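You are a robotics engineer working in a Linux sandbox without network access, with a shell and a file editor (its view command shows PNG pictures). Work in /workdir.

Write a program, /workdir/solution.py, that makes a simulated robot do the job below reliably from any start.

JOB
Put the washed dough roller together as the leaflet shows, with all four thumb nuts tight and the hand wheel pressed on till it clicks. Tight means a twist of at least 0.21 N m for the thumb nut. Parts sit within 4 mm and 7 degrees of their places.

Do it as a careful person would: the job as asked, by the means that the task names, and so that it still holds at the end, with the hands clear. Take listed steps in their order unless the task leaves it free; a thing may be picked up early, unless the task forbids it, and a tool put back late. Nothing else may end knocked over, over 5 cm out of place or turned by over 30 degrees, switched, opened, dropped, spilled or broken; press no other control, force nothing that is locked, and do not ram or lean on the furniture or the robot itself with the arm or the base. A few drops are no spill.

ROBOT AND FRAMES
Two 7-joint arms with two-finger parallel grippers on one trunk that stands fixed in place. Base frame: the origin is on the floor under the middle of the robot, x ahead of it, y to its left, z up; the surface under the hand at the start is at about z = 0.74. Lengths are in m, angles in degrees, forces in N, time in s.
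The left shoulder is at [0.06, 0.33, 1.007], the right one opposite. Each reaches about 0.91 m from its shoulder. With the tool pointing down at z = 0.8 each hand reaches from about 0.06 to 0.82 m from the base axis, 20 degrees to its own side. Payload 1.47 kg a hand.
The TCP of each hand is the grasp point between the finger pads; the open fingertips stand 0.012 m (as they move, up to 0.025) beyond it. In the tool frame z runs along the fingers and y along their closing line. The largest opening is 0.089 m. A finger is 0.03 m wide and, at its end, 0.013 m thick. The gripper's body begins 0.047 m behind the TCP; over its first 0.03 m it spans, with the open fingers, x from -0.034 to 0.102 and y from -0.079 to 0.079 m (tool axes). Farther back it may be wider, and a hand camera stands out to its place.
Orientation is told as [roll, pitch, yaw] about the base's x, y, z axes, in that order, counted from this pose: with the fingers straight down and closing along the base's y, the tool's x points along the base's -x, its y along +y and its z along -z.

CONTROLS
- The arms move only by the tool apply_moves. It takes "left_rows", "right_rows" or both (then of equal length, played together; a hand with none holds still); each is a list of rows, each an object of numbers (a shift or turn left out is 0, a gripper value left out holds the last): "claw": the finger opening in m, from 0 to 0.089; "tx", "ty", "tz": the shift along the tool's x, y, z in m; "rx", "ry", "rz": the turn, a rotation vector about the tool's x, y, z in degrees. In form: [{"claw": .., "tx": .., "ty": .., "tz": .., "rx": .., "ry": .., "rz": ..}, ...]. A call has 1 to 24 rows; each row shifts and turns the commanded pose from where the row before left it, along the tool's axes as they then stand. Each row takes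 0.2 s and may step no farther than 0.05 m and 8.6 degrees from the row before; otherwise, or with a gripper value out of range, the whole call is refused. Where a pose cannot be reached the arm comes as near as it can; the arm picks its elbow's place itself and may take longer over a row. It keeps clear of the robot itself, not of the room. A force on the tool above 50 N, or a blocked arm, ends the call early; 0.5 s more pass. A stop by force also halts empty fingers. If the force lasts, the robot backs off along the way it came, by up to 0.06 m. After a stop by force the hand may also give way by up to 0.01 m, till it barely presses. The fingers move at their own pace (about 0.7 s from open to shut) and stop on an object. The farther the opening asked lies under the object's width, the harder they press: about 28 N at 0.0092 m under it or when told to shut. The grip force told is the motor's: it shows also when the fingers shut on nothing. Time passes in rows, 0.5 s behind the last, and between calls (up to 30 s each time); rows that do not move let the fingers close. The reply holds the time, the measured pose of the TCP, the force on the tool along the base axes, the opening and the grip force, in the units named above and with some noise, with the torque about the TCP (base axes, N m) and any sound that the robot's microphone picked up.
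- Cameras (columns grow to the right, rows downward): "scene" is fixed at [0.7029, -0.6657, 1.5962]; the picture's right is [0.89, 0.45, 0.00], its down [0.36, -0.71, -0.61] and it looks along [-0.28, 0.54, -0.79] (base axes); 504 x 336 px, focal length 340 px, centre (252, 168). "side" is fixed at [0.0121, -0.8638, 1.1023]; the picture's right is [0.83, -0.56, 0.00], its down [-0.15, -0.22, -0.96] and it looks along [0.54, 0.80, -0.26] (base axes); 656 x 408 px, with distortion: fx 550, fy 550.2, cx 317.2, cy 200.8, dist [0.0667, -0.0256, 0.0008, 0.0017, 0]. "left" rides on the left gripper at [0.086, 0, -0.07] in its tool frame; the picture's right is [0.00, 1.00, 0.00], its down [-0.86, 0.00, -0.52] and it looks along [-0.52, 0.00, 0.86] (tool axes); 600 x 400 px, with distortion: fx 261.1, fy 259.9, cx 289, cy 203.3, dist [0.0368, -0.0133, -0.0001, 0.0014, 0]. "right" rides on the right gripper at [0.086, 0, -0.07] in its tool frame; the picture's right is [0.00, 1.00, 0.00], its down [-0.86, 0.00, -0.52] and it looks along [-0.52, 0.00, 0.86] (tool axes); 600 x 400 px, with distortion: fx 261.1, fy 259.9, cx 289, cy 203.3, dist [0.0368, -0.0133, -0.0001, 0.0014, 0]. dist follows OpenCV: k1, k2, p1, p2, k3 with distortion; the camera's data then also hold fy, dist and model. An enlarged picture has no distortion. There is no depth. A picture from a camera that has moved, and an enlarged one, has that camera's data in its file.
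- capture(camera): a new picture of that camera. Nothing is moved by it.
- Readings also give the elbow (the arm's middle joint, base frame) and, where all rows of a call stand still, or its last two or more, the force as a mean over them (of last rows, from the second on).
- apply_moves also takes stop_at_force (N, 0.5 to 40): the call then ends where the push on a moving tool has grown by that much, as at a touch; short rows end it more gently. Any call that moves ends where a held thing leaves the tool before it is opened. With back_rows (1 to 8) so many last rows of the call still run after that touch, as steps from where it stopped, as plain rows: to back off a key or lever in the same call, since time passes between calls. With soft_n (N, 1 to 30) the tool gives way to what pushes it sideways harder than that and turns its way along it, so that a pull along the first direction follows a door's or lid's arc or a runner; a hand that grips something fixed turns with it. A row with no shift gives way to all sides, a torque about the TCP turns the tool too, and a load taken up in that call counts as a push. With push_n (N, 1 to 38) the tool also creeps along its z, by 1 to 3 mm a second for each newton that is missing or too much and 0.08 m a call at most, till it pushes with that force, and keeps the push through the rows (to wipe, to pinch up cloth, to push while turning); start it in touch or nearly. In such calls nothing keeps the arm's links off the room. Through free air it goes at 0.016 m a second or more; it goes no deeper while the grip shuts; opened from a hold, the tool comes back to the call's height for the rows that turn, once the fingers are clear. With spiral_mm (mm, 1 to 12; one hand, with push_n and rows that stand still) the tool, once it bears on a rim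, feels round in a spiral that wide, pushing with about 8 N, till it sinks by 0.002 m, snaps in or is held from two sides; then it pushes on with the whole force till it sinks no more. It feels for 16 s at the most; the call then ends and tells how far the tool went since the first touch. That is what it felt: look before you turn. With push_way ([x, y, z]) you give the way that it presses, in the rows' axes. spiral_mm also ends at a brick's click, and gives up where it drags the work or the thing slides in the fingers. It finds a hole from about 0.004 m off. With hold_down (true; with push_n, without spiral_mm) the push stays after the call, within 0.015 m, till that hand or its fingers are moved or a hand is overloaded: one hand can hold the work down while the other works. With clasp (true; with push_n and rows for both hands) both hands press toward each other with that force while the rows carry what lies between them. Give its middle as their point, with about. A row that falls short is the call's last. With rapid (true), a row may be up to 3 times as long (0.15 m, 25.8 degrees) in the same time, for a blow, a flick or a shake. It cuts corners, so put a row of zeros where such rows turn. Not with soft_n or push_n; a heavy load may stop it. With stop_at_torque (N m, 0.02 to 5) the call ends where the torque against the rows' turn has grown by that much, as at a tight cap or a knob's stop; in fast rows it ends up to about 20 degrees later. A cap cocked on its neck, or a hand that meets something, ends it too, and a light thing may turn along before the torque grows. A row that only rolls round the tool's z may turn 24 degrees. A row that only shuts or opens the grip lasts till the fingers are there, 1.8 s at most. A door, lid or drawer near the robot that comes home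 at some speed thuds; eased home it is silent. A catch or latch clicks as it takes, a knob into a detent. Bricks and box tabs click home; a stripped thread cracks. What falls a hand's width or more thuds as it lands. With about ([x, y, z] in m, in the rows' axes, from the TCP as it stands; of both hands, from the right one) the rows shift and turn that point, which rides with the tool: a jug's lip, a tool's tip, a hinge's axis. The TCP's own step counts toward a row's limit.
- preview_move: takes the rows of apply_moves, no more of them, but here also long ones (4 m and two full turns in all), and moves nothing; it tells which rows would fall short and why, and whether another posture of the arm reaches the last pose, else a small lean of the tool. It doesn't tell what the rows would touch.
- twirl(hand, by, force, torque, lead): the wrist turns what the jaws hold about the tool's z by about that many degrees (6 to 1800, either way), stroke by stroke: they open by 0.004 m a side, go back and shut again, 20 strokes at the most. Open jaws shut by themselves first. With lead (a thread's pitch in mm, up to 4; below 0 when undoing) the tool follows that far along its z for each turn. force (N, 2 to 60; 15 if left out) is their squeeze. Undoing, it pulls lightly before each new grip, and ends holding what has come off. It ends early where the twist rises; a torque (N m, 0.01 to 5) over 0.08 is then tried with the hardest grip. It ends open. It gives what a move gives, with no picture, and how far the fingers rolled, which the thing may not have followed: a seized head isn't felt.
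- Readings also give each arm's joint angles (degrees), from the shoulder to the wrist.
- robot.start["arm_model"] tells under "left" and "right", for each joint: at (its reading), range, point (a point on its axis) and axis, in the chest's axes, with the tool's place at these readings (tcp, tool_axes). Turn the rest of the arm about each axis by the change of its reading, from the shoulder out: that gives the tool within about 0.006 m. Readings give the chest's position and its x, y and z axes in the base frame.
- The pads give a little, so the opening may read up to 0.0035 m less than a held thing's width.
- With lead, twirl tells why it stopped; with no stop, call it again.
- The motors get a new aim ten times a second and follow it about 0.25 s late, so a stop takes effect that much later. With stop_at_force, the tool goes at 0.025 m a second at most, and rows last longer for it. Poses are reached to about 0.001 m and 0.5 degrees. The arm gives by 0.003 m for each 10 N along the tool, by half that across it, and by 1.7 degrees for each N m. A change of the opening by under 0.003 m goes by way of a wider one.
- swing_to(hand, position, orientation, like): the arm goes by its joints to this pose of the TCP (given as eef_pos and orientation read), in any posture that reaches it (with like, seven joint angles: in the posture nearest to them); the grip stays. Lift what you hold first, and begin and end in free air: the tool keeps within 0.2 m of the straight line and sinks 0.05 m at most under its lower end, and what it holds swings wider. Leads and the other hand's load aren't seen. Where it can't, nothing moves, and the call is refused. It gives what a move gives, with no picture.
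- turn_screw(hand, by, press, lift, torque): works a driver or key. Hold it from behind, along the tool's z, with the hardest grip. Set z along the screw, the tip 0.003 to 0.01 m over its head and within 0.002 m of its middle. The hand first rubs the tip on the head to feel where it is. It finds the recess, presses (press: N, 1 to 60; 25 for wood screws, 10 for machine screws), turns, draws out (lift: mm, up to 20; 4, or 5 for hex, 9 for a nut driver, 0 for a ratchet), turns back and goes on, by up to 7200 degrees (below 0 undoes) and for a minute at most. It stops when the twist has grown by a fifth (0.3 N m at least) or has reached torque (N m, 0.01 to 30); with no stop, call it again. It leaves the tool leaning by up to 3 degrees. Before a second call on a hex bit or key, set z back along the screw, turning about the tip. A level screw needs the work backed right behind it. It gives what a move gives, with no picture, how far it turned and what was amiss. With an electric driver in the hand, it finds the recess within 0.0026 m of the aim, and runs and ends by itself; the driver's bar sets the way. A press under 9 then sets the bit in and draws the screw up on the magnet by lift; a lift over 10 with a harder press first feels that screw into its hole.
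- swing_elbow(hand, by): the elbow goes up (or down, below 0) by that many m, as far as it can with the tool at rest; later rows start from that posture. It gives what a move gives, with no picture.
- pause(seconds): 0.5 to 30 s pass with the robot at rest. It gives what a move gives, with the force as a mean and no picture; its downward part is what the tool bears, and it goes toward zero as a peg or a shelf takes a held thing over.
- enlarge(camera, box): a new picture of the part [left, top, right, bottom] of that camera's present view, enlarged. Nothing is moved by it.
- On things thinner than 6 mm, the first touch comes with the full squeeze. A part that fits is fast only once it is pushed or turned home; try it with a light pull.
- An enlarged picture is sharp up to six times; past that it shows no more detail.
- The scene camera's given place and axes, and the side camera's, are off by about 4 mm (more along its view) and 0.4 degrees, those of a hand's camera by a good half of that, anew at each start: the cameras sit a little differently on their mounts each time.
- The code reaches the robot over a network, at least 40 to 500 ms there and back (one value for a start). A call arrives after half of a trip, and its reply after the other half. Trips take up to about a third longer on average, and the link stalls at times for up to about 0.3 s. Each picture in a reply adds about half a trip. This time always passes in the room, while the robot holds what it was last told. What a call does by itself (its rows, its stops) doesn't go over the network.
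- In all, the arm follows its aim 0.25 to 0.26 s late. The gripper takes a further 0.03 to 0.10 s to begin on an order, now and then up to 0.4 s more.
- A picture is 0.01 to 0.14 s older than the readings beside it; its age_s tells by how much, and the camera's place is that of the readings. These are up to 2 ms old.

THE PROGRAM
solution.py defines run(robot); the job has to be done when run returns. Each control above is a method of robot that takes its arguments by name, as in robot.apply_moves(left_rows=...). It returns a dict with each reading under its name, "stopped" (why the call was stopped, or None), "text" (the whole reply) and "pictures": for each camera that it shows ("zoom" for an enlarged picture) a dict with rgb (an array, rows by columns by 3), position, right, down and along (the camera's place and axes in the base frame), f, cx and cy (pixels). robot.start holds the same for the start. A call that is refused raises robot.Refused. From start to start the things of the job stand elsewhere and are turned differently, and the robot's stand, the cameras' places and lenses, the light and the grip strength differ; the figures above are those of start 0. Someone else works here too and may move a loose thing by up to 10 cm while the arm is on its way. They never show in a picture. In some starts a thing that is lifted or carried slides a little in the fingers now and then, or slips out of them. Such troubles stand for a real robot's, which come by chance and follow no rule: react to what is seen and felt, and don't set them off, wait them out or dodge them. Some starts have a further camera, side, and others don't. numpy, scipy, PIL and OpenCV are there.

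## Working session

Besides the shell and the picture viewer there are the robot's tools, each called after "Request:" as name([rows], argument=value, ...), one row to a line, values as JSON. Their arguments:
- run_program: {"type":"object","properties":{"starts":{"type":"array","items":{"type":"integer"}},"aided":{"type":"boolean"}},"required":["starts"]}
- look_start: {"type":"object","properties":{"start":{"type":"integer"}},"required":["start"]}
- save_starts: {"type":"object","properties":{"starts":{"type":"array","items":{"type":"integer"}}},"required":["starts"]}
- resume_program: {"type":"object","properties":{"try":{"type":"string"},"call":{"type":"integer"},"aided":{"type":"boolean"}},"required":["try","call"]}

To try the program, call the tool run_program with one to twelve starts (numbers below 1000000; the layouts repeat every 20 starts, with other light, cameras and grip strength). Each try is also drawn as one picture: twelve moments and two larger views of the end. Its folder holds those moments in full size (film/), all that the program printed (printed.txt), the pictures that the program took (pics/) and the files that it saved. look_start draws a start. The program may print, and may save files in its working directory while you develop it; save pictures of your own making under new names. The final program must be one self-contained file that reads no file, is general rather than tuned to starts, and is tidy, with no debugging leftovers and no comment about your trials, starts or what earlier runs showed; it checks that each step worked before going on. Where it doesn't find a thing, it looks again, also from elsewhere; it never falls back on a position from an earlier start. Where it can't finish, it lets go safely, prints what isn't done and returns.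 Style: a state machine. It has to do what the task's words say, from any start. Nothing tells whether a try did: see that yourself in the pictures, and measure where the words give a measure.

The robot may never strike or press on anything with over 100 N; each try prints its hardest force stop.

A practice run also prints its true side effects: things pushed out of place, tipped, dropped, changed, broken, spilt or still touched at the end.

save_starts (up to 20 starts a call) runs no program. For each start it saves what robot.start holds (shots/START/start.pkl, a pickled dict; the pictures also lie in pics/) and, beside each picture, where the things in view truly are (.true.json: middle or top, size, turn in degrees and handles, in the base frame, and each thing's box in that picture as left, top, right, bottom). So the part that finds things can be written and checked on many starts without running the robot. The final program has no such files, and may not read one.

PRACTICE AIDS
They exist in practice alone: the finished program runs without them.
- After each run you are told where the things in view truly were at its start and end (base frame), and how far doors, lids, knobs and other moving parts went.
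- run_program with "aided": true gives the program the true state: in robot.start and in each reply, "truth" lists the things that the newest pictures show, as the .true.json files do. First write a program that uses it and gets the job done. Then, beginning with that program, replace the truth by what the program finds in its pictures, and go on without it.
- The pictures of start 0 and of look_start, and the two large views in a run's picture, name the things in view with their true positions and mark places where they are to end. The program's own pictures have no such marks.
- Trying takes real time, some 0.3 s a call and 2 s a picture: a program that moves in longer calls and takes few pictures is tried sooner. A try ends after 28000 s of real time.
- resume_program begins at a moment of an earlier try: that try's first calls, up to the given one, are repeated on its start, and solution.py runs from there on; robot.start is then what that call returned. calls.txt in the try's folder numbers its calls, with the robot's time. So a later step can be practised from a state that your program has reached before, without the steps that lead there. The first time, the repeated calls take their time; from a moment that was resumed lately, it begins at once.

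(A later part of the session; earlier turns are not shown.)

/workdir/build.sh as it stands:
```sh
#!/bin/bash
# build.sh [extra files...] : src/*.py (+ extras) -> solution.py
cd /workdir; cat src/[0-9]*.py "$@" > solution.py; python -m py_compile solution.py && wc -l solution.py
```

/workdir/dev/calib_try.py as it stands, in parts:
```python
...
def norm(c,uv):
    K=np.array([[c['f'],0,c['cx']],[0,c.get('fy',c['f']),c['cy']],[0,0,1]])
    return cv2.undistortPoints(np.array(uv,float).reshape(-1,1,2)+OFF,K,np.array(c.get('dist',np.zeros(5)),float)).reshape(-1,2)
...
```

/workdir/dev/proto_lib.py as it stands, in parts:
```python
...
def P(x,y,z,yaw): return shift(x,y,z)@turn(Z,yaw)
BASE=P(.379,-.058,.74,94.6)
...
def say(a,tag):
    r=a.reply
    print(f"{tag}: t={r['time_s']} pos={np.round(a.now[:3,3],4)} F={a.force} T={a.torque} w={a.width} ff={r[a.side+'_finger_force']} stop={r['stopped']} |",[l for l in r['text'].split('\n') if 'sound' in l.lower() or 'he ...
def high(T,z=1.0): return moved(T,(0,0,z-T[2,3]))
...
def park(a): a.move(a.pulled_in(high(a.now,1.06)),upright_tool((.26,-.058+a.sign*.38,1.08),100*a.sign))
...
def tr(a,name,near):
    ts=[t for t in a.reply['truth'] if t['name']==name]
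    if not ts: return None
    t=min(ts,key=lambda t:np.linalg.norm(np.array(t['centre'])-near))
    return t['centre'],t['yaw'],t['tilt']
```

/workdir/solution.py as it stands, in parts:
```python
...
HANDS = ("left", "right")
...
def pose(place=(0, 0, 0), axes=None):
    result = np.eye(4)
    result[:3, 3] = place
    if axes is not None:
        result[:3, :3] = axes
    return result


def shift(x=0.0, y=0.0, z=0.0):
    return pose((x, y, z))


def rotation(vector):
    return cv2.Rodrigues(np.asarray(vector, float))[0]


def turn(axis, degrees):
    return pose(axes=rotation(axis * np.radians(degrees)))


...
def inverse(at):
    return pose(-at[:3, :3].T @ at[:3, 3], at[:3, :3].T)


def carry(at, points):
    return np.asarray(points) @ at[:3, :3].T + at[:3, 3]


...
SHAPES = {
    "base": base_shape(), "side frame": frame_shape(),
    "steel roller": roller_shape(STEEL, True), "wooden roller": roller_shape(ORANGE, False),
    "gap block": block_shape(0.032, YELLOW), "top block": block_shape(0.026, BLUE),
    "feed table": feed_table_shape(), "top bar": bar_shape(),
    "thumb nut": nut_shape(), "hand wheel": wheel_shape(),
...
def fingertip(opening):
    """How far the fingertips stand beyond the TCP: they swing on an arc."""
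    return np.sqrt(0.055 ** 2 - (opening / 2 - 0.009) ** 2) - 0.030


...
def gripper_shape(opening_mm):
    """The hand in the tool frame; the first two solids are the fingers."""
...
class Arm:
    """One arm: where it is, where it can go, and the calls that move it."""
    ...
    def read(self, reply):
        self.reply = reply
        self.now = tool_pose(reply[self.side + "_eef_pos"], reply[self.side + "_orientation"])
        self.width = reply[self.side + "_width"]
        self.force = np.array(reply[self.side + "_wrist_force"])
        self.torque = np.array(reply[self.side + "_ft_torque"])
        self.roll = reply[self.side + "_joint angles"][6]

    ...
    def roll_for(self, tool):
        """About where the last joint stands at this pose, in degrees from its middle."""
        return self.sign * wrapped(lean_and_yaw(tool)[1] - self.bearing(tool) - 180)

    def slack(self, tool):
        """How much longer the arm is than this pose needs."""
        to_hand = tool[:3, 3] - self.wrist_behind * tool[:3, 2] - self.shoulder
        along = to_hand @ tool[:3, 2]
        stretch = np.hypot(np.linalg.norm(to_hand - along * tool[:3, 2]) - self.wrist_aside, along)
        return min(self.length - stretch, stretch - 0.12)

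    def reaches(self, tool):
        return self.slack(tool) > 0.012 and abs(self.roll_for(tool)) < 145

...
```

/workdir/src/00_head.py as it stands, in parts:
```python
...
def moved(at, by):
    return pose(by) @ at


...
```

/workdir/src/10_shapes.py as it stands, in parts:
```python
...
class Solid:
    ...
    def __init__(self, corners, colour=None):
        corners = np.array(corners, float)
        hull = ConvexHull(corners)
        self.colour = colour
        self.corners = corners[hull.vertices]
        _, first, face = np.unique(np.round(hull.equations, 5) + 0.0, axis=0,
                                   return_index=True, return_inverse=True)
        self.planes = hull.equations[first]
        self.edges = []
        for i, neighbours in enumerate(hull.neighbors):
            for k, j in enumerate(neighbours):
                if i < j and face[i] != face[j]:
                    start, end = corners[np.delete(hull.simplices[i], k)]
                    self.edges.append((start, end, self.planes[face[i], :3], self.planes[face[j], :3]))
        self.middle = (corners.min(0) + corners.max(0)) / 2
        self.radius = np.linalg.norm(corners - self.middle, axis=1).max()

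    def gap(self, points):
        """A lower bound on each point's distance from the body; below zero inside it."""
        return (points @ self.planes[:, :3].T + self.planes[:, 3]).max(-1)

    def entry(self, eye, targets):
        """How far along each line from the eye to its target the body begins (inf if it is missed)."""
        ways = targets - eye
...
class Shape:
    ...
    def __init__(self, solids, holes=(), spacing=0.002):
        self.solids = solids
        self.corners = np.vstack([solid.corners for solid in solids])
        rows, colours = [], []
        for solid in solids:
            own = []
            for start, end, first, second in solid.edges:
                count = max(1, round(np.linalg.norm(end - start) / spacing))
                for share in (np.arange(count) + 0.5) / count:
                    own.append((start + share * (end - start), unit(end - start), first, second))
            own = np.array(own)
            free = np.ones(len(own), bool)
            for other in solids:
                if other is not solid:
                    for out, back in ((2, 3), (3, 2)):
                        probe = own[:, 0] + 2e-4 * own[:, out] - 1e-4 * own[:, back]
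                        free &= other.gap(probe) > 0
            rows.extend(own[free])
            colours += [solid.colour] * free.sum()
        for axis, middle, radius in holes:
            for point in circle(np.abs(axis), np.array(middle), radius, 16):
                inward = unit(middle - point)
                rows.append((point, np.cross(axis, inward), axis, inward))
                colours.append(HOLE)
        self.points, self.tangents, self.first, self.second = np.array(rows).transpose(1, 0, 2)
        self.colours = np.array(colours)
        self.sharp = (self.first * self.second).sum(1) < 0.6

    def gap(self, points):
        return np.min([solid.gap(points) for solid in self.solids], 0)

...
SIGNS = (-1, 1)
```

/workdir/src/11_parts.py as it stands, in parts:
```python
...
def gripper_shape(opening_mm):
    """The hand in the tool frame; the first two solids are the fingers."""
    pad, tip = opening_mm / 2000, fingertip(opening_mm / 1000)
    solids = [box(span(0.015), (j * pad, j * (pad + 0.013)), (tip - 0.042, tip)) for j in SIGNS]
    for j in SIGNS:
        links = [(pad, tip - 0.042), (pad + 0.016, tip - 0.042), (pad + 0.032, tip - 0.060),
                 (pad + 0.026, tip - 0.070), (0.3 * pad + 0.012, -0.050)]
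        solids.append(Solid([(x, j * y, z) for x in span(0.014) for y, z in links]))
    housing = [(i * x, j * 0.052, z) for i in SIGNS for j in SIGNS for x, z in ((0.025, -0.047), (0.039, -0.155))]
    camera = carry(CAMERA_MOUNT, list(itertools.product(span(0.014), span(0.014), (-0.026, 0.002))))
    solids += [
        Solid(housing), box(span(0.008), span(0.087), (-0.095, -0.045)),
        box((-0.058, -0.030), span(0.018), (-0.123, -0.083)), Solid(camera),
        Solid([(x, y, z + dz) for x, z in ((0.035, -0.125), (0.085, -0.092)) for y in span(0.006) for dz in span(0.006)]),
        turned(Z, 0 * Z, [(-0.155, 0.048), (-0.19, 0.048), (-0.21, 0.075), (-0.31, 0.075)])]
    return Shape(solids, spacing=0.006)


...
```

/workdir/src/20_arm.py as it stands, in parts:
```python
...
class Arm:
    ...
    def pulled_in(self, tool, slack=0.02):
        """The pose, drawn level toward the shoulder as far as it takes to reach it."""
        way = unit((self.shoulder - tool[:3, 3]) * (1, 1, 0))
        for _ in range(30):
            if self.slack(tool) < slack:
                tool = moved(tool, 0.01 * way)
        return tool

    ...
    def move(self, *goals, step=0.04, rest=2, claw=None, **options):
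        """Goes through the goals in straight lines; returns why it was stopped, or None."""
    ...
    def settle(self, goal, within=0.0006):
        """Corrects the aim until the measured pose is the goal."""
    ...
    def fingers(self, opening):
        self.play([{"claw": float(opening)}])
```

Request:
run_program(starts=[0], aided=true)

```text
start 0: the program ran to its end; ended at 94 s after 46 calls; force stops 0; side effects: none; picture: runs/011_start0/film.png
truly, at the start (base frame, m): roller base middle [0.379, -0.058, 0.821], turned 95.0 degrees; steel roller middle [0.381, 0.25, 0.769], turned -180.0 degrees; wooden roller middle [0.456, 0.26, 0.769], turned -180.0 degrees; side frame middle [0.56, -0.24, 0.81], turned -90.0 degrees; gap block middle [0.469, -0.375, 0.765], turned -102.0 degrees; top block middle [0.732, -0.353, 0.753], turned -149.0 degrees; top bar middle [0.615, 0.335, 0.761], turned -180.0 degrees; feed table middle [0.734, 0.276, 0.753], turned 73.0 degrees; side frame middle [0.56, -0.31, 0.81], turned -90.0 degrees; gap block middle [0.518, -0.172, 0.756], turned 53.0 degrees; top block middle [0.424, -0.296, 0.762], turned 27.0 degrees; top bar middle [0.615, 0.185, 0.761], turned -180.0 degrees; feed table middle [0.537, 0.288, 0.762], turned -99.0 degrees; hand wheel middle [0.561, -0.412, 0.775], turned 178.0 degrees; thumb nut middle [0.69, -0.294, 0.747], turned -169.0 degrees; thumb nut middle [0.575, -0.117, 0.747], turned -59.0 degrees
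truly, at the end (base frame, m): roller base middle [0.379, -0.058, 0.821], turned 95.0 degrees; steel roller middle [0.381, 0.25, 0.769], turned -180.0 degrees; wooden roller middle [0.456, 0.26, 0.769], turned -180.0 degrees; side frame middle [0.56, -0.24, 0.81], turned -90.0 degrees; gap block middle [0.469, -0.375, 0.765], turned -102.0 degrees; top block middle [0.732, -0.353, 0.753], turned -149.0 degrees; top bar middle [0.615, 0.335, 0.761], turned -180.0 degrees; feed table middle [0.734, 0.276, 0.753], turned 73.0 degrees; side frame middle [0.56, -0.31, 0.81], turned -90.0 degrees; gap block middle [0.518, -0.172, 0.756], turned 53.0 degrees; top block middle [0.424, -0.296, 0.762], turned 27.0 degrees; top bar middle [0.615, 0.185, 0.761], turned -180.0 degrees; feed table middle [0.537, 0.288, 0.762], turned -99.0 degrees; hand wheel middle [0.56, -0.412, 0.775], turned 178.0 degrees; thumb nut middle [0.69, -0.294, 0.747], turned -169.0 degrees; thumb nut middle [0.575, -0.117, 0.747], turned -59.0 degrees
closed 0.0285: t=16.7 pos=[ 0.5885 -0.3099  0.8562] F=[-0.8 -0.3  0.2] T=[-0.02 -0.02 -0.05] w=0.02 ff=27.8 stop=None | []
([0.56, -0.31, 0.81], -90.0, 0)
lifted: t=18.5 pos=[ 0.5883 -0.31    0.8715] F=[ 0.4 -0.7 -1.7] T=[-0.02 -0.07 -0.03] w=0.02 ff=28.2 stop=None | []
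([0.56, -0.31, 0.826], -90.0, 0) [-0.23, -0.08, -1.93]
0.02 [ 0.3 -1.  -1.2] [-0.05 -0.07 -0.01] ([0.56, -0.31, 0.826], -90.0, 0)
0.02 [ 0.6  0.  -1.4] [ 0.01 -0.08 -0.01] ([0.56, -0.31, 0.826], -90.0, 0)
closed 0.018: t=39.9 pos=[ 0.5782 -0.3101  0.8563] F=[-0.7 -0.1  0.2] T=[ 0.01 -0.01 -0.04] w=0.0199 ff=28.2 stop=None | []
([0.56, -0.31, 0.81], -90.0, 0)
lifted: t=41.7 pos=[ 0.5776 -0.3095  0.872 ] F=[-0.4  0.2 -1.4] T=[-0.01 -0.03 -0.02] w=0.0199 ff=28.3 stop=None | []
([0.56, -0.309, 0.826], -91.0, 0) [0.01, -0.06, -1.83]
0.0199 [ 0.7 -0.3 -1.7] [-0.01 -0.02  0.02] ([0.56, -0.309, 0.826], -91.0, 0)
0.0199 [ 0.  -0.1 -1.3] [-0.03 -0.04 -0.01] ([0.56, -0.309, 0.826], -91.0, 0)
closed 0.01: t=60.4 pos=[ 0.5703 -0.3102  0.8563] F=[ 0.8 -0.7 -0.8] T=[-0.02  0.    0.  ] w=0.0202 ff=28.2 stop=None | []
([0.56, -0.31, 0.81], -90.0, 0)
lifted: t=62.2 pos=[ 0.5698 -0.3098  0.8716] F=[ 0.7 -0.2 -1. ] T=[ 0.   -0.01 -0.04] w=0.0202 ff=28.0 stop=None | []
([0.559, -0.31, 0.826], -90.0, 0) [-0.1, 0.21, -1.66]
0.0202 [ 0.8  0.1 -1.4] [-0.01  0.    0.  ] ([0.559, -0.31, 0.826], -90.0, 0)
0.0202 [ 0.1 -0.5 -2.3] [-0.02 -0.02  0.  ] ([0.559, -0.31, 0.826], -90.0, 0)
closed 0: t=79.6 pos=[ 0.5598 -0.3101  0.8573] F=[-0.5  0.  -0.3] T=[ 0.   -0.01  0.  ] w=0.02 ff=28.2 stop=None | []
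([0.559, -0.31, 0.811], -90.0, 0)
lifted: t=81.1 pos=[ 0.5602 -0.31    0.8713] F=[ 0.5 -0.2 -1.8] T=[0.   0.03 0.  ] w=0.02 ff=28.0 stop=None | []
([0.56, -0.31, 0.824], -90.0, 0) [0.08, -0.03, -1.39]
0.02 [-0.9  0.6 -0.9] [-0.01 -0.01  0.  ] ([0.56, -0.31, 0.824], -90.0, 0)
0.02 [ 0.2 -0.2 -1.4] [0.02 0.01 0.01] ([0.56, -0.31, 0.824], -90.0, 0)
```

```bash
cd /workdir
python - <<'E'
import re
s=open('src/10_shapes.py').read()
s=s.replace('''        self.middle = (corners.min(0) + corners.max(0)) / 2
        self.radius = np.linalg.norm(corners - self.middle, axis=1).max()
''','''        self.middle, self.half = (corners.min(0) + corners.max(0)) / 2, np.ptp(corners, axis=0) / 2
        self.radius = np.linalg.norm(corners - self.middle, axis=1).max()
''')
s=s.replace('''        self.corners = np.vstack([solid.corners for solid in solids])
''','''        self.corners = np.vstack([solid.corners for solid in solids])
        self.middle, self.half = (self.corners.min(0) + self.corners.max(0)) / 2, np.ptp(self.corners, axis=0) / 2
''')
s=s.replace('''    def gap(self, points):
        return np.min([solid.gap(points) for solid in self.solids], 0)

    def entry(self, eye, targets):
        return np.min([solid.entry(eye, targets) for solid in self.solids], 0)
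''','''    def least_gap(self, points, most):
        """The least distance of the points from the shape, or `most` if all are farther."""
        points = points[(np.abs(points - self.middle) < self.half + most).all(1)]
        for solid in self.solids if len(points) else ():
            near = points[(np.abs(points - solid.middle) < solid.half + max(most, 0)).all(1)]
            if len(near):
                most = min(most, solid.gap(near).min())
        return most

    def entry(self, eye, targets):
        return np.min([solid.entry(eye, targets) for solid in self.solids], 0)


def clearance(shape, at, others, most=0.01):
    """The least gap between a shape at a pose and the others, a list of (shape, pose)."""
    into = inverse(at)
    for other, other_at in others:
        relative = into @ other_at
        reach = np.abs(relative[:3, :3]) @ other.half + shape.half + most
        if (np.abs(carry(relative, other.middle) - shape.middle) < reach).all():
            most = shape.least_gap(carry(relative, other.points), most)
            most = other.least_gap(carry(inverse(relative), shape.points), most)
            if most < 0:
                break
    return most
''')
open('src/10_shapes.py','w').write(s)
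E
cat > src/40_plan.py <<'E'


# ------------------------------------------------------------------ grips

@dataclass
class Grip:
    """The tool's pose on a part, the width between the pads, and how little this grip is liked."""
    at: np.ndarray
    width: float
    cost: float


def pinch(middle, across, width, depths, tilts, cost=0.0, toward=-Z):
    """Grips that close along `across` with the fingertips some depth past `middle`."""
    grips = []
    for (rank, depth), tilt, side in itertools.product(enumerate(depths), tilts, SIGNS):
        along = rotation(across * np.radians(tilt)) @ toward
        axes = np.array([np.cross(side * across, along), side * across, along]).T
        at = pose(np.array(middle) + (depth - fingertip(width)) * along, axes)
        grips.append(Grip(at, width, cost + 0.6 * rank + abs(tilt) / 40))
    return grips


def turns(axis, step):
    return [turn(axis, degrees) for degrees in range(0, 360, step)]


def products(first, second):
    return [one @ other for one in first for other in second]


SLIGHT, STEEP = (-20, -10, 0, 10, 20), (-60, -45, -30, -20, -10, 0, 10, 20, 30, 45, 60)
HALF_TURN, FLIPS = turns(Z, 180), products(turns(Z, 180), turns(X, 180))
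SYMMETRIES = {
    "side frame": HALF_TURN, "steel roller": turns(X, 15), "wooden roller": products(HALF_TURN, turns(X, 15)),
    "gap block": FLIPS, "top block": FLIPS, "feed table": HALF_TURN, "top bar": FLIPS,
    "thumb nut": turns(Z, 15), "hand wheel": turns(X, 15), "base": HALF_TURN,
}
ROLLER_GRIPS = [grip for x in (0, -0.012, 0.012, -0.024, 0.024)
                for grip in pinch((x, 0, 0), Y, 0.040, (0.014, 0.009), SLIGHT, cost=abs(x) * 50)]
GRIPS = {
    "side frame": pinch((0, 0.025, 0.095), X, 0.020, (0.010, 0.002), STEEP),
    "steel roller": ROLLER_GRIPS, "wooden roller": ROLLER_GRIPS,
    "gap block": pinch((0, 0, 0), X, 0.028, (0.004, 0.0, -0.003), STEEP),
    "top block": pinch((0, 0, 0), X, 0.028, (0.004, 0.0, -0.002), STEEP),
    "feed table": [grip for x in (0, 0.012, 0.024)
                   for grip in pinch((x, 0, 0.0045), Y, 0.058, (0.003, 0.001, -0.002), STEEP, cost=x * 50)],
    "top bar": pinch((0, 0, 0), X, 0.020, (0.003, 0.001), STEEP),
    "thumb nut": pinch((0, 0, 0.0095), Y, 0.030, (0.006, 0.004), (0,)),
    "hand wheel": pinch((0.001, 0, 0), Y, 0.052, (0.010, 0.005), STEEP),
}
E
cat > dev/p2.py <<'E'
def stance(arm,kind,at,grip,others,ground,openings=(.016,.010,.006)):
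    """best (cost, tool, opening, clearance)"""
    opts=[]
    for sym in SYMMETRIES[kind]:
        tool=at@sym@grip.at
        if tool[2,2]>-.45 or not arm.reaches(tool): continue
        lean=np.degrees(np.arccos(-tool[2,2]))
        opts.append((lean/40+(abs(arm.roll_for(tool))/145)**4+max(0,.05-arm.slack(tool))*30,tool))
    best=(np.inf,None,0,0)
    for cost,tool in sorted(opts,key=lambda o:o[0]):
        if cost>=best[0]: break
        for k,extra in enumerate(openings):
            g=gripper_shape(round(1000*(grip.width+extra)))
            c=min(clearance(g,tool,others,.006),(carry(tool,g.corners)[:,2].min()-ground)*3)
            total=cost+.4*k+(max(0,.006-c)/.003)**2
            if c>.0005 and total<best[0]: best=(total,tool,grip.width+extra,c)
            if c>=.006: break
    return best
def plan(arms,kind,at,goal,others,ground):
    best=(np.inf,)
    for grip in sorted(GRIPS[kind],key=lambda g:g.cost):
        for arm in arms:
            if grip.cost>=best[0]: return best
            b=stance(arm,kind,goal,grip,others,.74,(.008,.005))
            if grip.cost+b[0]>=best[0]: continue
            a=stance(arm,kind,at,grip,others,ground)
            if grip.cost+a[0]+b[0]<best[0]: best=(grip.cost+a[0]+b[0],arm,grip,a,b)
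    return best
B=BASE@turn(Z,180)
JOB=[('side frame',P(.56,-.31,.749,-90),B@shift(-.085,0,.012),.158),('side frame',P(.56,-.24,.749,-90),B@shift(.085,0,.012),.158),
('steel roller',P(.3805,.2595,.769,-90),B@shift(0,0,.052),.11),
('gap block',P(.4692,-.3747,.765,-102.6),B@shift(-.085,0,.076),.085),('gap block',P(.518,-.172,.756,53),B@shift(.085,0,.076),.085),
('feed table',P(.5369,.2883,.749,-99.1),B@shift(0,-.054,.064),.11),('feed table',P(.7344,.276,.74,73.3),B@shift(0,.054,.064),.11),
('wooden roller',P(.4556,.2598,.769,-90),B@shift(0,0,.100),.06),
('top block',P(.4242,-.2959,.762,26.7),B@shift(-.085,0,.121),.04),('top block',P(.732,-.353,.753,-149),B@shift(.085,0,.121),.04),
('top bar',P(.615,.185,.761,0),B@shift(-.085,0,.140),.035),('top bar',P(.615,.335,.761,0),B@shift(.085,0,.140),.035),
('thumb nut',P(.5752,-.1172,.74,0),B@shift(-.085,.036,.145),.025),('thumb nut',P(.6903,-.2938,.74,0),B@shift(.085,.036,.145),.025),
('hand wheel',P(.5607,-.4045,.775,-90),B@shift(.118,0,.052),.0)]
def plan_step(arms,i):
    kind,at,goal,above=JOB[i]
    others=[(SHAPES['base'],B)]+[(SHAPES[j[0]],j[2] if k<i else j[1]) for k,j in enumerate(JOB) if k!=i]
    r=plan(arms,kind,at,goal,others,min(.749,carry(at,SHAPES[kind].corners)[:,2].min()))
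    if len(r)==1: print(kind,'NO PLAN'); return None
    c,arm,g,a,b=r
    print('###',i,kind,arm.side,'cost %.2f'%c,'tcp',g.at[:3,3].round(4),'z',g.at[:3,2].round(2),'x',g.at[:3,0].round(2),'pick %.2f open %.3f clr %.4f'%(a[0],a[2],a[3]),'place %.2f open %.3f clr %.4f'%(b[0],b[2],b[3]))
    return arm,g,a,b
E
cat > dev/t_plan.py <<'E'
import pickle,time,glob
exec(''.join(open(f).read() for f in sorted(glob.glob('src/[0-9]*.py'))+['dev/proto_lib.py','dev/p2.py']))
class Rb: start=pickle.load(open('shots/0/start.pkl','rb'))
arms=[Arm(Rb,h) for h in HANDS]
for i in range(len(JOB)):
    t=time.time(); plan_step(arms,i); print(round(time.time()-t,1))
E
python dev/t_plan.py
```

```text
### 0 side frame right cost 0.12 tcp [0.    0.025 0.11 ] z [ 0.  0. -1.] x [-0.  1.  0.] pick 0.00 open 0.036 clr 0.0060 place 0.12 open 0.028 clr 0.0050
0.2
### 1 side frame right cost 0.11 tcp [0.    0.025 0.11 ] z [ 0.  0. -1.] x [-0.  1.  0.] pick 0.00 open 0.036 clr 0.0060 place 0.11 open 0.028 clr 0.0050
0.0
### 2 steel roller left cost 1.87 tcp [0.024  0.     0.0149] z [ 0.  0. -1.] x [ 1. -0.  0.] pick 0.07 open 0.056 clr 0.0060 place 0.00 open 0.048 clr 0.0060
7.9
### 3 gap block right cost 0.83 tcp [0.     0.     0.0248] z [ 0.  0. -1.] x [ 0. -1.  0.] pick 0.00 open 0.044 clr 0.0060 place 0.23 open 0.036 clr 0.0046
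0.7
### 4 gap block right cost 0.85 tcp [0.     0.     0.0248] z [ 0.  0. -1.] x [ 0. -1.  0.] pick 0.02 open 0.044 clr 0.0060 place 0.23 open 0.036 clr 0.0046
0.3
### 5 feed table left cost 3.90 tcp [0.012  0.     0.0277] z [ 0.  0. -1.] x [ 1. -0.  0.] pick 0.12 open 0.074 clr 0.0060 place 1.99 open 0.066 clr 0.0018
4.5
### 6 feed table left cost 4.01 tcp [0.012  0.     0.0277] z [ 0.  0. -1.] x [ 1. -0.  0.] pick 0.22 open 0.074 clr 0.0060 place 1.99 open 0.066 clr 0.0018
5.4
### 7 wooden roller left cost 0.10 tcp [0.     0.     0.0099] z [ 0.  0. -1.] x [ 1. -0.  0.] pick 0.09 open 0.056 clr 0.0060 place 0.00 open 0.048 clr 0.0060
0.1
### 8 top block right cost 1.91 tcp [0.     0.     0.0268] z [ 0.  0. -1.] x [ 0. -1.  0.] pick 0.05 open 0.044 clr 0.0060 place 0.66 open 0.036 clr 0.0036
2.0
### 9 top block right cost 1.88 tcp [0.     0.     0.0268] z [ 0.  0. -1.] x [ 0. -1.  0.] pick 0.02 open 0.044 clr 0.0060 place 0.65 open 0.036 clr 0.0036
1.4
### 10 top bar left cost 0.53 tcp [0.    0.    0.022] z [ 0.  0. -1.] x [-0.  1.  0.] pick 0.07 open 0.036 clr 0.0060 place 0.46 open 0.028 clr 0.0040
0.2
### 11 top bar left cost 0.62 tcp [0.    0.    0.022] z [ 0.  0. -1.] x [-0.  1.  0.] pick 0.14 open 0.036 clr 0.0060 place 0.47 open 0.028 clr 0.0040
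0.2
### 12 thumb nut right cost 0.01 tcp [0.     0.     0.0282] z [ 0.  0. -1.] x [ 1. -0.  0.] pick 0.00 open 0.046 clr 0.0060 place 0.01 open 0.038 clr 0.0060
0.3
### 13 thumb nut right cost 0.00 tcp [0.     0.     0.0282] z [ 0.  0. -1.] x [ 1. -0.  0.] pick 0.00 open 0.046 clr 0.0060 place 0.00 open 0.038 clr 0.0060
0.2
### 14 hand wheel right cost 1.05 tcp [0.0031 0.     0.0121] z [-0.17  0.   -0.98] x [-0.98  0.    0.17] pick 0.47 open 0.068 clr 0.0060 place 0.33 open 0.060 clr 0.0055
1.5
```

```bash
cd /workdir && sed -i 's/((0.025, -0.047), (0.039, -0.155))/((0.033, -0.047), (0.039, -0.155))/' src/11_parts.py && cat > dev/p3.py <<'E'
def do(robot,arms,i):
    kind,at,goal,above=JOB[i]
    a,g,pk,pl=plan_step(arms,i)
    o=[x for x in arms if x is not a][0]
    if abs(o.now[0,3]-.26)>.02: park(o)
    z=1.04 if 'frame' in kind else .99
    T=pk[1]
    a.move(a.pulled_in(high(a.now,max(z,a.now[2,3]))),a.pulled_in(high(T,z)),moved(T,(0,0,.04)),claw=pk[2])
    a.move(T,step=.01,stop_at_force=6); a.settle(T,.001); say(a,'at pick')
    a.fingers(0); say(a,'closed')
    held=inverse(a.now)@T@inverse(g.at)
    a.move(moved(a.now,(0,0,.03)),step=.015,rest=4); say(a,'lifted'); print('   weight',a.reply.get(a.side+'_mean force'),tr(a,kind,at[:3,3]))
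    T=pl[1]; pre=moved(T,(0,0,above))
    a.move(a.pulled_in(high(a.now,z)),a.pulled_in(high(T,z)),pre); a.settle(pre); say(a,'above'); print('   ',tr(a,kind,pre[:3,3]))
    robot.capture(camera=a.side)
    a.move(moved(T,(0,0,-.003)),step=.01,stop_at_force=5); say(a,'down'); print('   off',np.round(1000*(a.now[:3,3]-T[:3,3]),1),tr(a,kind,goal[:3,3]))
    robot.capture(camera='side')
    if kind=='thumb nut':
        for k in range(3):
            a.read(robot.twirl(hand=a.side,by=1800,force=15,torque=.3,lead=1.25)); say(a,'twirl'); print(a.reply['text'][-600:],tr(a,kind,goal[:3,3]))
            if a.now[2,3]<T[2,3]+.001: break
    else: a.fingers(pl[2]); say(a,'opened')
    a.move(moved(a.now,(0,0,.05)),stop_at_force=8); say(a,'up'); print('   end',tr(a,kind,goal[:3,3]),goal[:3,3].round(4))
def run(robot):
    arms=[Arm(robot,h) for h in HANDS]
    for i in STEPS: do(robot,arms,i)
E
echo "STEPS=range(13)" > dev/p4.py; ./build.sh dev/proto_lib.py dev/p2.py dev/p3.py dev/p4.py
```

```text
627 solution.py
```

Request:
run_program(starts=[0], aided=true)

```text
start 0: the program crashed; ended at 104 s after 39 calls; force stops 0; side effects: none; picture: runs/012_start0/film.png
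truly, at the start (base frame, m): roller base middle [0.379, -0.058, 0.821], turned 95.0 degrees; steel roller middle [0.381, 0.25, 0.769], turned -180.0 degrees; wooden roller middle [0.456, 0.26, 0.769], turned -180.0 degrees; side frame middle [0.56, -0.24, 0.81], turned -90.0 degrees; gap block middle [0.469, -0.375, 0.765], turned -102.0 degrees; top block middle [0.732, -0.353, 0.753], turned -149.0 degrees; top bar middle [0.615, 0.335, 0.761], turned -180.0 degrees; feed table middle [0.734, 0.276, 0.753], turned 73.0 degrees; side frame middle [0.56, -0.31, 0.81], turned -90.0 degrees; gap block middle [0.518, -0.172, 0.756], turned 53.0 degrees; top block middle [0.424, -0.296, 0.762], turned 27.0 degrees; top bar middle [0.615, 0.185, 0.761], turned -180.0 degrees; feed table middle [0.537, 0.288, 0.762], turned -99.0 degrees; hand wheel middle [0.561, -0.412, 0.775], turned 178.0 degrees; thumb nut middle [0.69, -0.294, 0.747], turned -169.0 degrees; thumb nut middle [0.575, -0.117, 0.747], turned -59.0 degrees
truly, at the end (base frame, m): roller base middle [0.379, -0.058, 0.821], turned 95.0 degrees; steel roller middle [0.381, -0.068, 0.794], turned -175.0 degrees; wooden roller middle [0.456, 0.26, 0.769], turned -180.0 degrees; side frame middle [0.386, -0.142, 0.815], turned -85.0 degrees; gap block middle [0.469, -0.375, 0.765], turned -102.0 degrees; top block middle [0.732, -0.353, 0.753], turned -149.0 degrees; top bar middle [0.615, 0.335, 0.761], turned -180.0 degrees; feed table middle [0.734, 0.276, 0.753], turned 73.0 degrees; side frame middle [0.372, 0.027, 0.815], turned -85.0 degrees; gap block middle [0.518, -0.172, 0.756], turned 53.0 degrees; top block middle [0.424, -0.296, 0.762], turned 27.0 degrees; top bar middle [0.615, 0.185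, 0.761], turned -180.0 degrees; feed table middle [0.537, 0.288, 0.762], turned -99.0 degrees; hand wheel middle [0.561, -0.412, 0.775], turned 178.0 degrees; thumb nut middle [0.69, -0.294, 0.747], turned -169.0 degrees; thumb nut middle [0.575, -0.117, 0.747], turned -59.0 degrees
.4106 -0.1403  0.9923] F=[-0.4 -0.2  1.3] T=[-0.07 -0.08  0.05] w=0.0201 ff=28.6 stop=stopped in row 4 (right hand): the force on the tool changed by as much as was asked; the commanded pose now lies on the row's line, as far along as the tool got | []
   off [-1.000e-01  4.000e-01  1.303e+02] ([0.373, 0.027, 0.815], -85.0, 0)
opened: t=56.0 pos=[ 0.4106 -0.1403  0.9923] F=[-0.3 -0.3 -0.7] T=[ 0.   -0.01  0.03] w=0.0277 ff=0.1 stop=None | []
up: t=59.1 pos=[ 0.4105 -0.1393  1.043 ] F=[-0.4  0.2  0.3] T=[-0.01  0.   -0.02] w=0.0277 ff=0.1 stop=None | []
   end ([0.385, -0.142, 0.815], -85.0, 0) [ 0.3858 -0.1427  0.752 ]
### 2 steel roller left cost 1.87 tcp [0.024  0.     0.0149] z [ 0.  0. -1.] x [ 1. -0.  0.] pick 0.07 open 0.056 clr 0.0060 place 0.00 open 0.048 clr 0.0060
at pick: t=79.6 pos=[0.3804 0.2354 0.7833] F=[ 0.6 -0.6  0.2] T=[-0.01 -0.02  0.01] w=0.0562 ff=0.0 stop=None | []
closed: t=81.3 pos=[0.3804 0.2354 0.7835] F=[-0.4 -0.2  0.5] T=[0.04 0.03 0.01] w=0.0397 ff=27.7 stop=None | []
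lifted: t=83.5 pos=[0.3807 0.236  0.8135] F=[ 0.5 -1.4 -3.9] T=[-0.13  0.01 -0.01] w=0.0397 ff=28.8 stop=None | []
   weight [-0.1, -0.26, -4.14] ([0.381, 0.25, 0.799], 178.0, 90)
above: t=93.2 pos=[ 0.381  -0.0822  0.9165] F=[ 0.9  0.5 -4.3] T=[-0.08  0.01 -0.02] w=0.0397 ff=27.5 stop=None | []
    ([0.38, -0.068, 0.902], -176.0, 90)
down: t=99.2 pos=[ 0.3818 -0.0822  0.8083] F=[-1.2  0.8 -1.9] T=[0.04 0.01 0.03] w=0.0397 ff=27.9 stop=stopped in row 13 (left hand): the force on the tool changed by as much as was asked; the commanded pose now lies on the row's line, as far along as the tool got | []
   off [ 0.9 -0.3  1.4] ([0.381, -0.068, 0.794], -175.0, 90)
opened: t=100.8 pos=[ 0.3819 -0.0823  0.8085] F=[ 0.1 -0.4  1. ] T=[-0.02 -0.02  0.  ] w=0.0482 ff=0.0 stop=None | []
up: t=104.0 pos=[ 0.3821 -0.082   0.8592] F=[-0.5 -0.2  0.6] T=[ 0.    0.02 -0.02] w=0.0482 ff=0.1 stop=None | []
   end ([0.381, -0.068, 0.794], -175.0, 90) [ 0.379 -0.058  0.792]
gap block NO PLAN
Traceback (most recent call last):
  File "solution.py", line 626, in run
    for i in STEPS: do(robot,arms,i)
                    ~~^^^^^^^^^^^^^^
  File "solution.py", line 603, in do
    a,g,pk,pl=plan_step(arms,i)
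    ^^^^^^^^^
TypeError: cannot unpack non-iterable NoneType object
```

```bash
cd /workdir && cut -c1-230 $(ls -d runs/*_start0 | tail -1)/printed.txt
```

```text
### 0 side frame right cost 0.12 tcp [0.    0.025 0.11 ] z [ 0.  0. -1.] x [-0.  1.  0.] pick 0.00 open 0.036 clr 0.0060 place 0.12 open 0.028 clr 0.0050
at pick: t=16.0 pos=[ 0.5849 -0.3101  0.8587] F=[ 0.3 -0.5  0.1] T=[ 0.01 -0.03  0.01] w=0.0357 ff=0.1 stop=None | []
closed: t=17.2 pos=[ 0.585  -0.3101  0.8587] F=[-0.5 -0.5  0.1] T=[-0.01  0.03  0.01] w=0.02 ff=27.7 stop=None | []
lifted: t=19.4 pos=[ 0.5852 -0.3104  0.8892] F=[-0.1  0.  -1.5] T=[ 0.01 -0.06  0.02] w=0.02 ff=27.9 stop=None | []
   weight [-0.11, -0.03, -1.64] ([0.56, -0.31, 0.841], -90.0, 0)
above: t=24.9 pos=[0.3968 0.0289 1.0201] F=[-0.4  0.8 -1.9] T=[ 0.01 -0.04  0.02] w=0.02 ff=27.5 stop=None | []
    ([0.372, 0.026, 0.972], -85.0, 0)
down: t=32.8 pos=[0.3976 0.0286 0.8642] F=[-0.1 -1.  -1.4] T=[-0.03 -0.03 -0.01] w=0.02 ff=27.6 stop=stopped in row 18 (right hand): the force on the tool changed by as much as was asked; the commanded pose now lies on the row's l
   off [ 0.5 -0.1  2.2] ([0.373, 0.027, 0.816], -85.0, 0)
opened: t=34.3 pos=[0.3977 0.0288 0.8642] F=[ 0.2 -0.3  0.6] T=[0.   0.02 0.01] w=0.0273 ff=0.0 stop=None | []
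up: t=37.5 pos=[0.3983 0.0281 0.9139] F=[-0.1  0.6 -0.2] T=[-0.02  0.02 -0.01] w=0.0273 ff=0.0 stop=None | []
   end ([0.373, 0.027, 0.815], -85.0, 0) [0.3722 0.0267 0.752 ]
### 1 side frame right cost 0.11 tcp [0.    0.025 0.11 ] z [ 0.  0. -1.] x [-0.  1.  0.] pick 0.00 open 0.036 clr 0.0060 place 0.11 open 0.028 clr 0.0050
at pick: t=44.9 pos=[ 0.5848 -0.2402  0.8583] F=[-0.7  0.4 -0.3] T=[-0.02  0.02  0.03] w=0.0356 ff=0.0 stop=None | []
closed: t=46.1 pos=[ 0.5849 -0.2402  0.8585] F=[-0.4  0.3  0.2] T=[-0.02  0.   -0.03] w=0.0201 ff=27.7 stop=None | []
lifted: t=48.3 pos=[ 0.5853 -0.2404  0.8883] F=[-0.1  0.1 -1.2] T=[-0.05 -0.05  0.02] w=0.0201 ff=27.7 stop=None | []
   weight [0.06, 0.22, -1.67] ([0.56, -0.24, 0.841], -90.0, 0)
above: t=51.6 pos=[ 0.4107 -0.1405  1.0203] F=[-0.1 -0.1 -0.7] T=[-0.02 -0.03 -0.01] w=0.0201 ff=28.2 stop=None | []
    ([0.386, -0.142, 0.973], -86.0, 1)
down: t=54.4 pos=[ 0.4106 -0.1403  0.9923] F=[-0.4 -0.2  1.3] T=[-0.07 -0.08  0.05] w=0.0201 ff=28.6 stop=stopped in row 4 (right hand): the force on the tool changed by as much as was asked; the commanded pose now lies on the row
   off [-1.000e-01  4.000e-01  1.303e+02] ([0.373, 0.027, 0.815], -85.0, 0)
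opened: t=56.0 pos=[ 0.4106 -0.1403  0.9923] F=[-0.3 -0.3 -0.7] T=[ 0.   -0.01  0.03] w=0.0277 ff=0.1 stop=None | []
up: t=59.1 pos=[ 0.4105 -0.1393  1.043 ] F=[-0.4  0.2  0.3] T=[-0.01  0.   -0.02] w=0.0277 ff=0.1 stop=None | []
   end ([0.385, -0.142, 0.815], -85.0, 0) [ 0.3858 -0.1427  0.752 ]
### 2 steel roller left cost 1.87 tcp [0.024  0.     0.0149] z [ 0.  0. -1.] x [ 1. -0.  0.] pick 0.07 open 0.056 clr 0.0060 place 0.00 open 0.048 clr 0.0060
at pick: t=79.6 pos=[0.3804 0.2354 0.7833] F=[ 0.6 -0.6  0.2] T=[-0.01 -0.02  0.01] w=0.0562 ff=0.0 stop=None | []
closed: t=81.3 pos=[0.3804 0.2354 0.7835] F=[-0.4 -0.2  0.5] T=[0.04 0.03 0.01] w=0.0397 ff=27.7 stop=None | []
lifted: t=83.5 pos=[0.3807 0.236  0.8135] F=[ 0.5 -1.4 -3.9] T=[-0.13  0.01 -0.01] w=0.0397 ff=28.8 stop=None | []
   weight [-0.1, -0.26, -4.14] ([0.381, 0.25, 0.799], 178.0, 90)
above: t=93.2 pos=[ 0.381  -0.0822  0.9165] F=[ 0.9  0.5 -4.3] T=[-0.08  0.01 -0.02] w=0.0397 ff=27.5 stop=None | []
    ([0.38, -0.068, 0.902], -176.0, 90)
down: t=99.2 pos=[ 0.3818 -0.0822  0.8083] F=[-1.2  0.8 -1.9] T=[0.04 0.01 0.03] w=0.0397 ff=27.9 stop=stopped in row 13 (left hand): the force on the tool changed by as much as was asked; the commanded pose now lies on the row's 
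   off [ 0.9 -0.3  1.4] ([0.381, -0.068, 0.794], -175.0, 90)
opened: t=100.8 pos=[ 0.3819 -0.0823  0.8085] F=[ 0.1 -0.4  1. ] T=[-0.02 -0.02  0.  ] w=0.0482 ff=0.0 stop=None | []
up: t=104.0 pos=[ 0.3821 -0.082   0.8592] F=[-0.5 -0.2  0.6] T=[ 0.    0.02 -0.02] w=0.0482 ff=0.1 stop=None | []
   end ([0.381, -0.068, 0.794], -175.0, 90) [ 0.379 -0.058  0.792]
gap block NO PLAN
Traceback (most recent call last):
  File "solution.py", line 626, in run
    for i in STEPS: do(robot,arms,i)
                    ~~^^^^^^^^^^^^^^
  File "solution.py", line 603, in do
    a,g,pk,pl=plan_step(arms,i)
    ^^^^^^^^^
TypeError: cannot unpack non-iterable NoneType object
```

```bash
cd /workdir && sed -i 's/((0.033, -0.047), (0.039, -0.155))/((0.026, -0.047), (0.039, -0.155))/' src/11_parts.py && python - <<'E'
s=open('dev/p2.py').read()
s=s.replace("def plan_step(","JOB=[(k,a,g if k=='feed table' else moved(g,(0,0,.002)),h) for k,a,g,h in JOB]\ndef plan_step(")
open('dev/p2.py','w').write(s)
s=open('dev/p3.py').read()
s=s.replace("    arms=[Arm","    robot.start={**pickle.load(open('/workdir/shots/0/start.pkl','rb')),**{k:v for k,v in robot.start.items() if k!='pictures'}}\n    arms=[Arm")
s=s.replace("    robot.capture(camera='side')\n","    robot.capture(camera=a.side)\n")
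open('dev/p3.py','w').write(s)
s=open('dev/proto_lib.py').read()
s=s.replace("stop={r['stopped']}","stop={(r['stopped'] or '')[:75]}")
open('dev/proto_lib.py','w').write(s)
E
echo "STEPS=range(3,13)" > dev/p4.py; ./build.sh dev/proto_lib.py dev/p2.py dev/p3.py dev/p4.py
```

```text
629 solution.py
```

Request:
resume_program(try="012_start0", call=39, aided=true)

```text
start 0: the program crashed; ended at 171 s after 26 calls; force stops 0; side effects: none; picture: runs/013_start0/film.png
truly, at the start (base frame, m): roller base middle [0.379, -0.058, 0.821], turned 95.0 degrees; steel roller middle [0.381, 0.25, 0.769], turned -180.0 degrees; wooden roller middle [0.456, 0.26, 0.769], turned -180.0 degrees; side frame middle [0.56, -0.24, 0.81], turned -90.0 degrees; gap block middle [0.469, -0.375, 0.765], turned -102.0 degrees; top block middle [0.732, -0.353, 0.753], turned -149.0 degrees; top bar middle [0.615, 0.335, 0.761], turned -180.0 degrees; feed table middle [0.734, 0.276, 0.753], turned 73.0 degrees; side frame middle [0.56, -0.31, 0.81], turned -90.0 degrees; gap block middle [0.518, -0.172, 0.756], turned 53.0 degrees; top block middle [0.424, -0.296, 0.762], turned 27.0 degrees; top bar middle [0.615, 0.185, 0.761], turned -180.0 degrees; feed table middle [0.537, 0.288, 0.762], turned -99.0 degrees; hand wheel middle [0.561, -0.412, 0.775], turned 178.0 degrees; thumb nut middle [0.69, -0.294, 0.747], turned -169.0 degrees; thumb nut middle [0.575, -0.117, 0.747], turned -59.0 degrees
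truly, at the end (base frame, m): roller base middle [0.379, -0.058, 0.821], turned 95.0 degrees; steel roller middle [0.381, -0.067, 0.794], turned -175.0 degrees; wooden roller middle [0.456, 0.26, 0.769], turned -180.0 degrees; side frame middle [0.386, -0.142, 0.815], turned -85.0 degrees; gap block middle [0.372, 0.027, 0.818], turned -85.0 degrees; top block middle [0.732, -0.353, 0.753], turned -149.0 degrees; top bar middle [0.615, 0.335, 0.761], turned -180.0 degrees; feed table middle [0.734, 0.276, 0.753], turned 73.0 degrees; side frame middle [0.372, 0.027, 0.815], turned -85.0 degrees; gap block middle [0.386, -0.143, 0.818], turned 95.0 degrees; top block middle [0.424, -0.296, 0.762], turned 27.0 degrees; top bar middle [0.615, 0.185, 0.761], turned -180.0 degrees; feed table middle [0.537, 0.288, 0.762], turned -99.0 degrees; hand wheel middle [0.561, -0.412, 0.775], turned 178.0 degrees; thumb nut middle [0.69, -0.294, 0.747], turned -169.0 degrees; thumb nut middle [0.575, -0.117, 0.747], turned -59.0 degrees
| []
   weight [0.1, -0.19, 0.04] ([0.469, -0.374, 0.795], -103.0, 0)
above: t=134.6 pos=[0.372  0.0273 0.927 ] F=[0.  0.2 0. ] T=[0.   0.   0.02] w=0.0276 ff=27.8 stop= | []
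    ([0.372, 0.027, 0.902], -86.0, 0)
down: t=139.6 pos=[0.3729 0.0271 0.8427] F=[-0.7  0.7  0.3] T=[0.   0.01 0.01] w=0.0276 ff=27.7 stop=stopped in row 10 (right hand): the force on the tool changed by as much as | []
   off [ 0.7  0.4 -0.1] ([0.373, 0.027, 0.818], -85.0, 0)
opened: t=141.2 pos=[0.3728 0.0271 0.8427] F=[-0.4 -0.1  0.4] T=[ 0.02  0.03 -0.03] w=0.0357 ff=0.0 stop= | []
up: t=144.4 pos=[0.3731 0.0265 0.8924] F=[ 0.3 -0.4  0.2] T=[ 0.02 -0.02  0.01] w=0.0357 ff=0.0 stop= | []
   end ([0.372, 0.027, 0.818], -85.0, 2) [0.3722 0.0267 0.818 ]
### 4 gap block right cost 0.85 tcp [0.     0.     0.0248] z [ 0.  0. -1.] x [ 0. -1.  0.] pick 0.02 open 0.044 clr 0.0060 place 0.23 open 0.036 clr 0.0046
at pick: t=151.7 pos=[ 0.5177 -0.1723  0.7804] F=[0.1 0.4 0.6] T=[0.   0.   0.01] w=0.0438 ff=0.1 stop= | []
closed: t=153.4 pos=[ 0.5178 -0.1723  0.7806] F=[-1.   0.5 -0.7] T=[-0.03  0.02  0.02] w=0.0274 ff=27.9 stop= | []
lifted: t=155.6 pos=[ 0.5176 -0.1732  0.811 ] F=[ 0.4  1.2 -0.8] T=[-0.03 -0.01 -0.01] w=0.0274 ff=27.5 stop= | []
   weight [0.1, 0.19, 0.02] ([0.517, -0.173, 0.787], 53.0, 0)
above: t=160.8 pos=[ 0.3857 -0.1424  0.9276] F=[-0.1 -0.2 -0.2] T=[0.   0.02 0.01] w=0.0274 ff=27.8 stop= | []
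    ([0.385, -0.143, 0.903], 95.0, 1)
down: t=165.7 pos=[ 0.3863 -0.1429  0.8423] F=[ 0.4 -0.3  0.9] T=[ 0.02  0.02 -0.01] w=0.0274 ff=28.2 stop=stopped in row 10 (right hand): the force on the tool changed by as much as | []
   off [ 0.5 -0.2 -0.5] ([0.386, -0.143, 0.818], 95.0, 0)
opened: t=167.3 pos=[ 0.3863 -0.1429  0.8423] F=[-0.2  0.6 -0.6] T=[-0.01 -0.01 -0.02] w=0.0356 ff=0.0 stop= | []
up: t=170.5 pos=[ 0.3858 -0.143   0.8927] F=[-0.3 -0.1  0.3] T=[-0.01  0.02 -0.02] w=0.0356 ff=0.1 stop= | []
   end ([0.386, -0.143, 0.818], 95.0, 0) [ 0.3858 -0.1427  0.818 ]
feed table NO PLAN
Traceback (most recent call last):
  File "solution.py", line 628, in run
    for i in STEPS: do(robot,arms,i)
                    ~~^^^^^^^^^^^^^^
  File "solution.py", line 604, in do
    a,g,pk,pl=plan_step(arms,i)
    ^^^^^^^^^
TypeError: cannot unpack non-iterable NoneType object
```

```bash
cd /workdir && grep -v -e '^at pick' -e '^opened' -e '^up:' $(ls -d runs/*_start0* | tail -1)/printed.txt | cut -c1-200
```

```text
### 3 gap block right cost 0.83 tcp [0.     0.     0.0248] z [ 0.  0. -1.] x [ 0. -1.  0.] pick 0.00 open 0.044 clr 0.0060 place 0.23 open 0.036 clr 0.0046
closed: t=122.2 pos=[ 0.4693 -0.3747  0.7896] F=[ 0.3 -0.4  0.1] T=[-0.03  0.   -0.01] w=0.0276 ff=27.5 stop= | []
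lifted: t=124.3 pos=[ 0.4694 -0.3737  0.8199] F=[ 0.1  0.1 -0.1] T=[-0.02  0.01  0.07] w=0.0276 ff=27.8 stop= | []
   weight [0.1, -0.19, 0.04] ([0.469, -0.374, 0.795], -103.0, 0)
above: t=134.6 pos=[0.372  0.0273 0.927 ] F=[0.  0.2 0. ] T=[0.   0.   0.02] w=0.0276 ff=27.8 stop= | []
    ([0.372, 0.027, 0.902], -86.0, 0)
down: t=139.6 pos=[0.3729 0.0271 0.8427] F=[-0.7  0.7  0.3] T=[0.   0.01 0.01] w=0.0276 ff=27.7 stop=stopped in row 10 (right hand): the force on the tool changed by as much as | []
   off [ 0.7  0.4 -0.1] ([0.373, 0.027, 0.818], -85.0, 0)
   end ([0.372, 0.027, 0.818], -85.0, 2) [0.3722 0.0267 0.818 ]
### 4 gap block right cost 0.85 tcp [0.     0.     0.0248] z [ 0.  0. -1.] x [ 0. -1.  0.] pick 0.02 open 0.044 clr 0.0060 place 0.23 open 0.036 clr 0.0046
closed: t=153.4 pos=[ 0.5178 -0.1723  0.7806] F=[-1.   0.5 -0.7] T=[-0.03  0.02  0.02] w=0.0274 ff=27.9 stop= | []
lifted: t=155.6 pos=[ 0.5176 -0.1732  0.811 ] F=[ 0.4  1.2 -0.8] T=[-0.03 -0.01 -0.01] w=0.0274 ff=27.5 stop= | []
   weight [0.1, 0.19, 0.02] ([0.517, -0.173, 0.787], 53.0, 0)
above: t=160.8 pos=[ 0.3857 -0.1424  0.9276] F=[-0.1 -0.2 -0.2] T=[0.   0.02 0.01] w=0.0274 ff=27.8 stop= | []
    ([0.385, -0.143, 0.903], 95.0, 1)
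down: t=165.7 pos=[ 0.3863 -0.1429  0.8423] F=[ 0.4 -0.3  0.9] T=[ 0.02  0.02 -0.01] w=0.0274 ff=28.2 stop=stopped in row 10 (right hand): the force on the tool changed by as much as | []
   off [ 0.5 -0.2 -0.5] ([0.386, -0.143, 0.818], 95.0, 0)
   end ([0.386, -0.143, 0.818], 95.0, 0) [ 0.3858 -0.1427  0.818 ]
feed table NO PLAN
Traceback (most recent call last):
  File "solution.py", line 628, in run
    for i in STEPS: do(robot,arms,i)
                    ~~^^^^^^^^^^^^^^
  File "solution.py", line 604, in do
    a,g,pk,pl=plan_step(arms,i)
    ^^^^^^^^^
TypeError: cannot unpack non-iterable NoneType object
```

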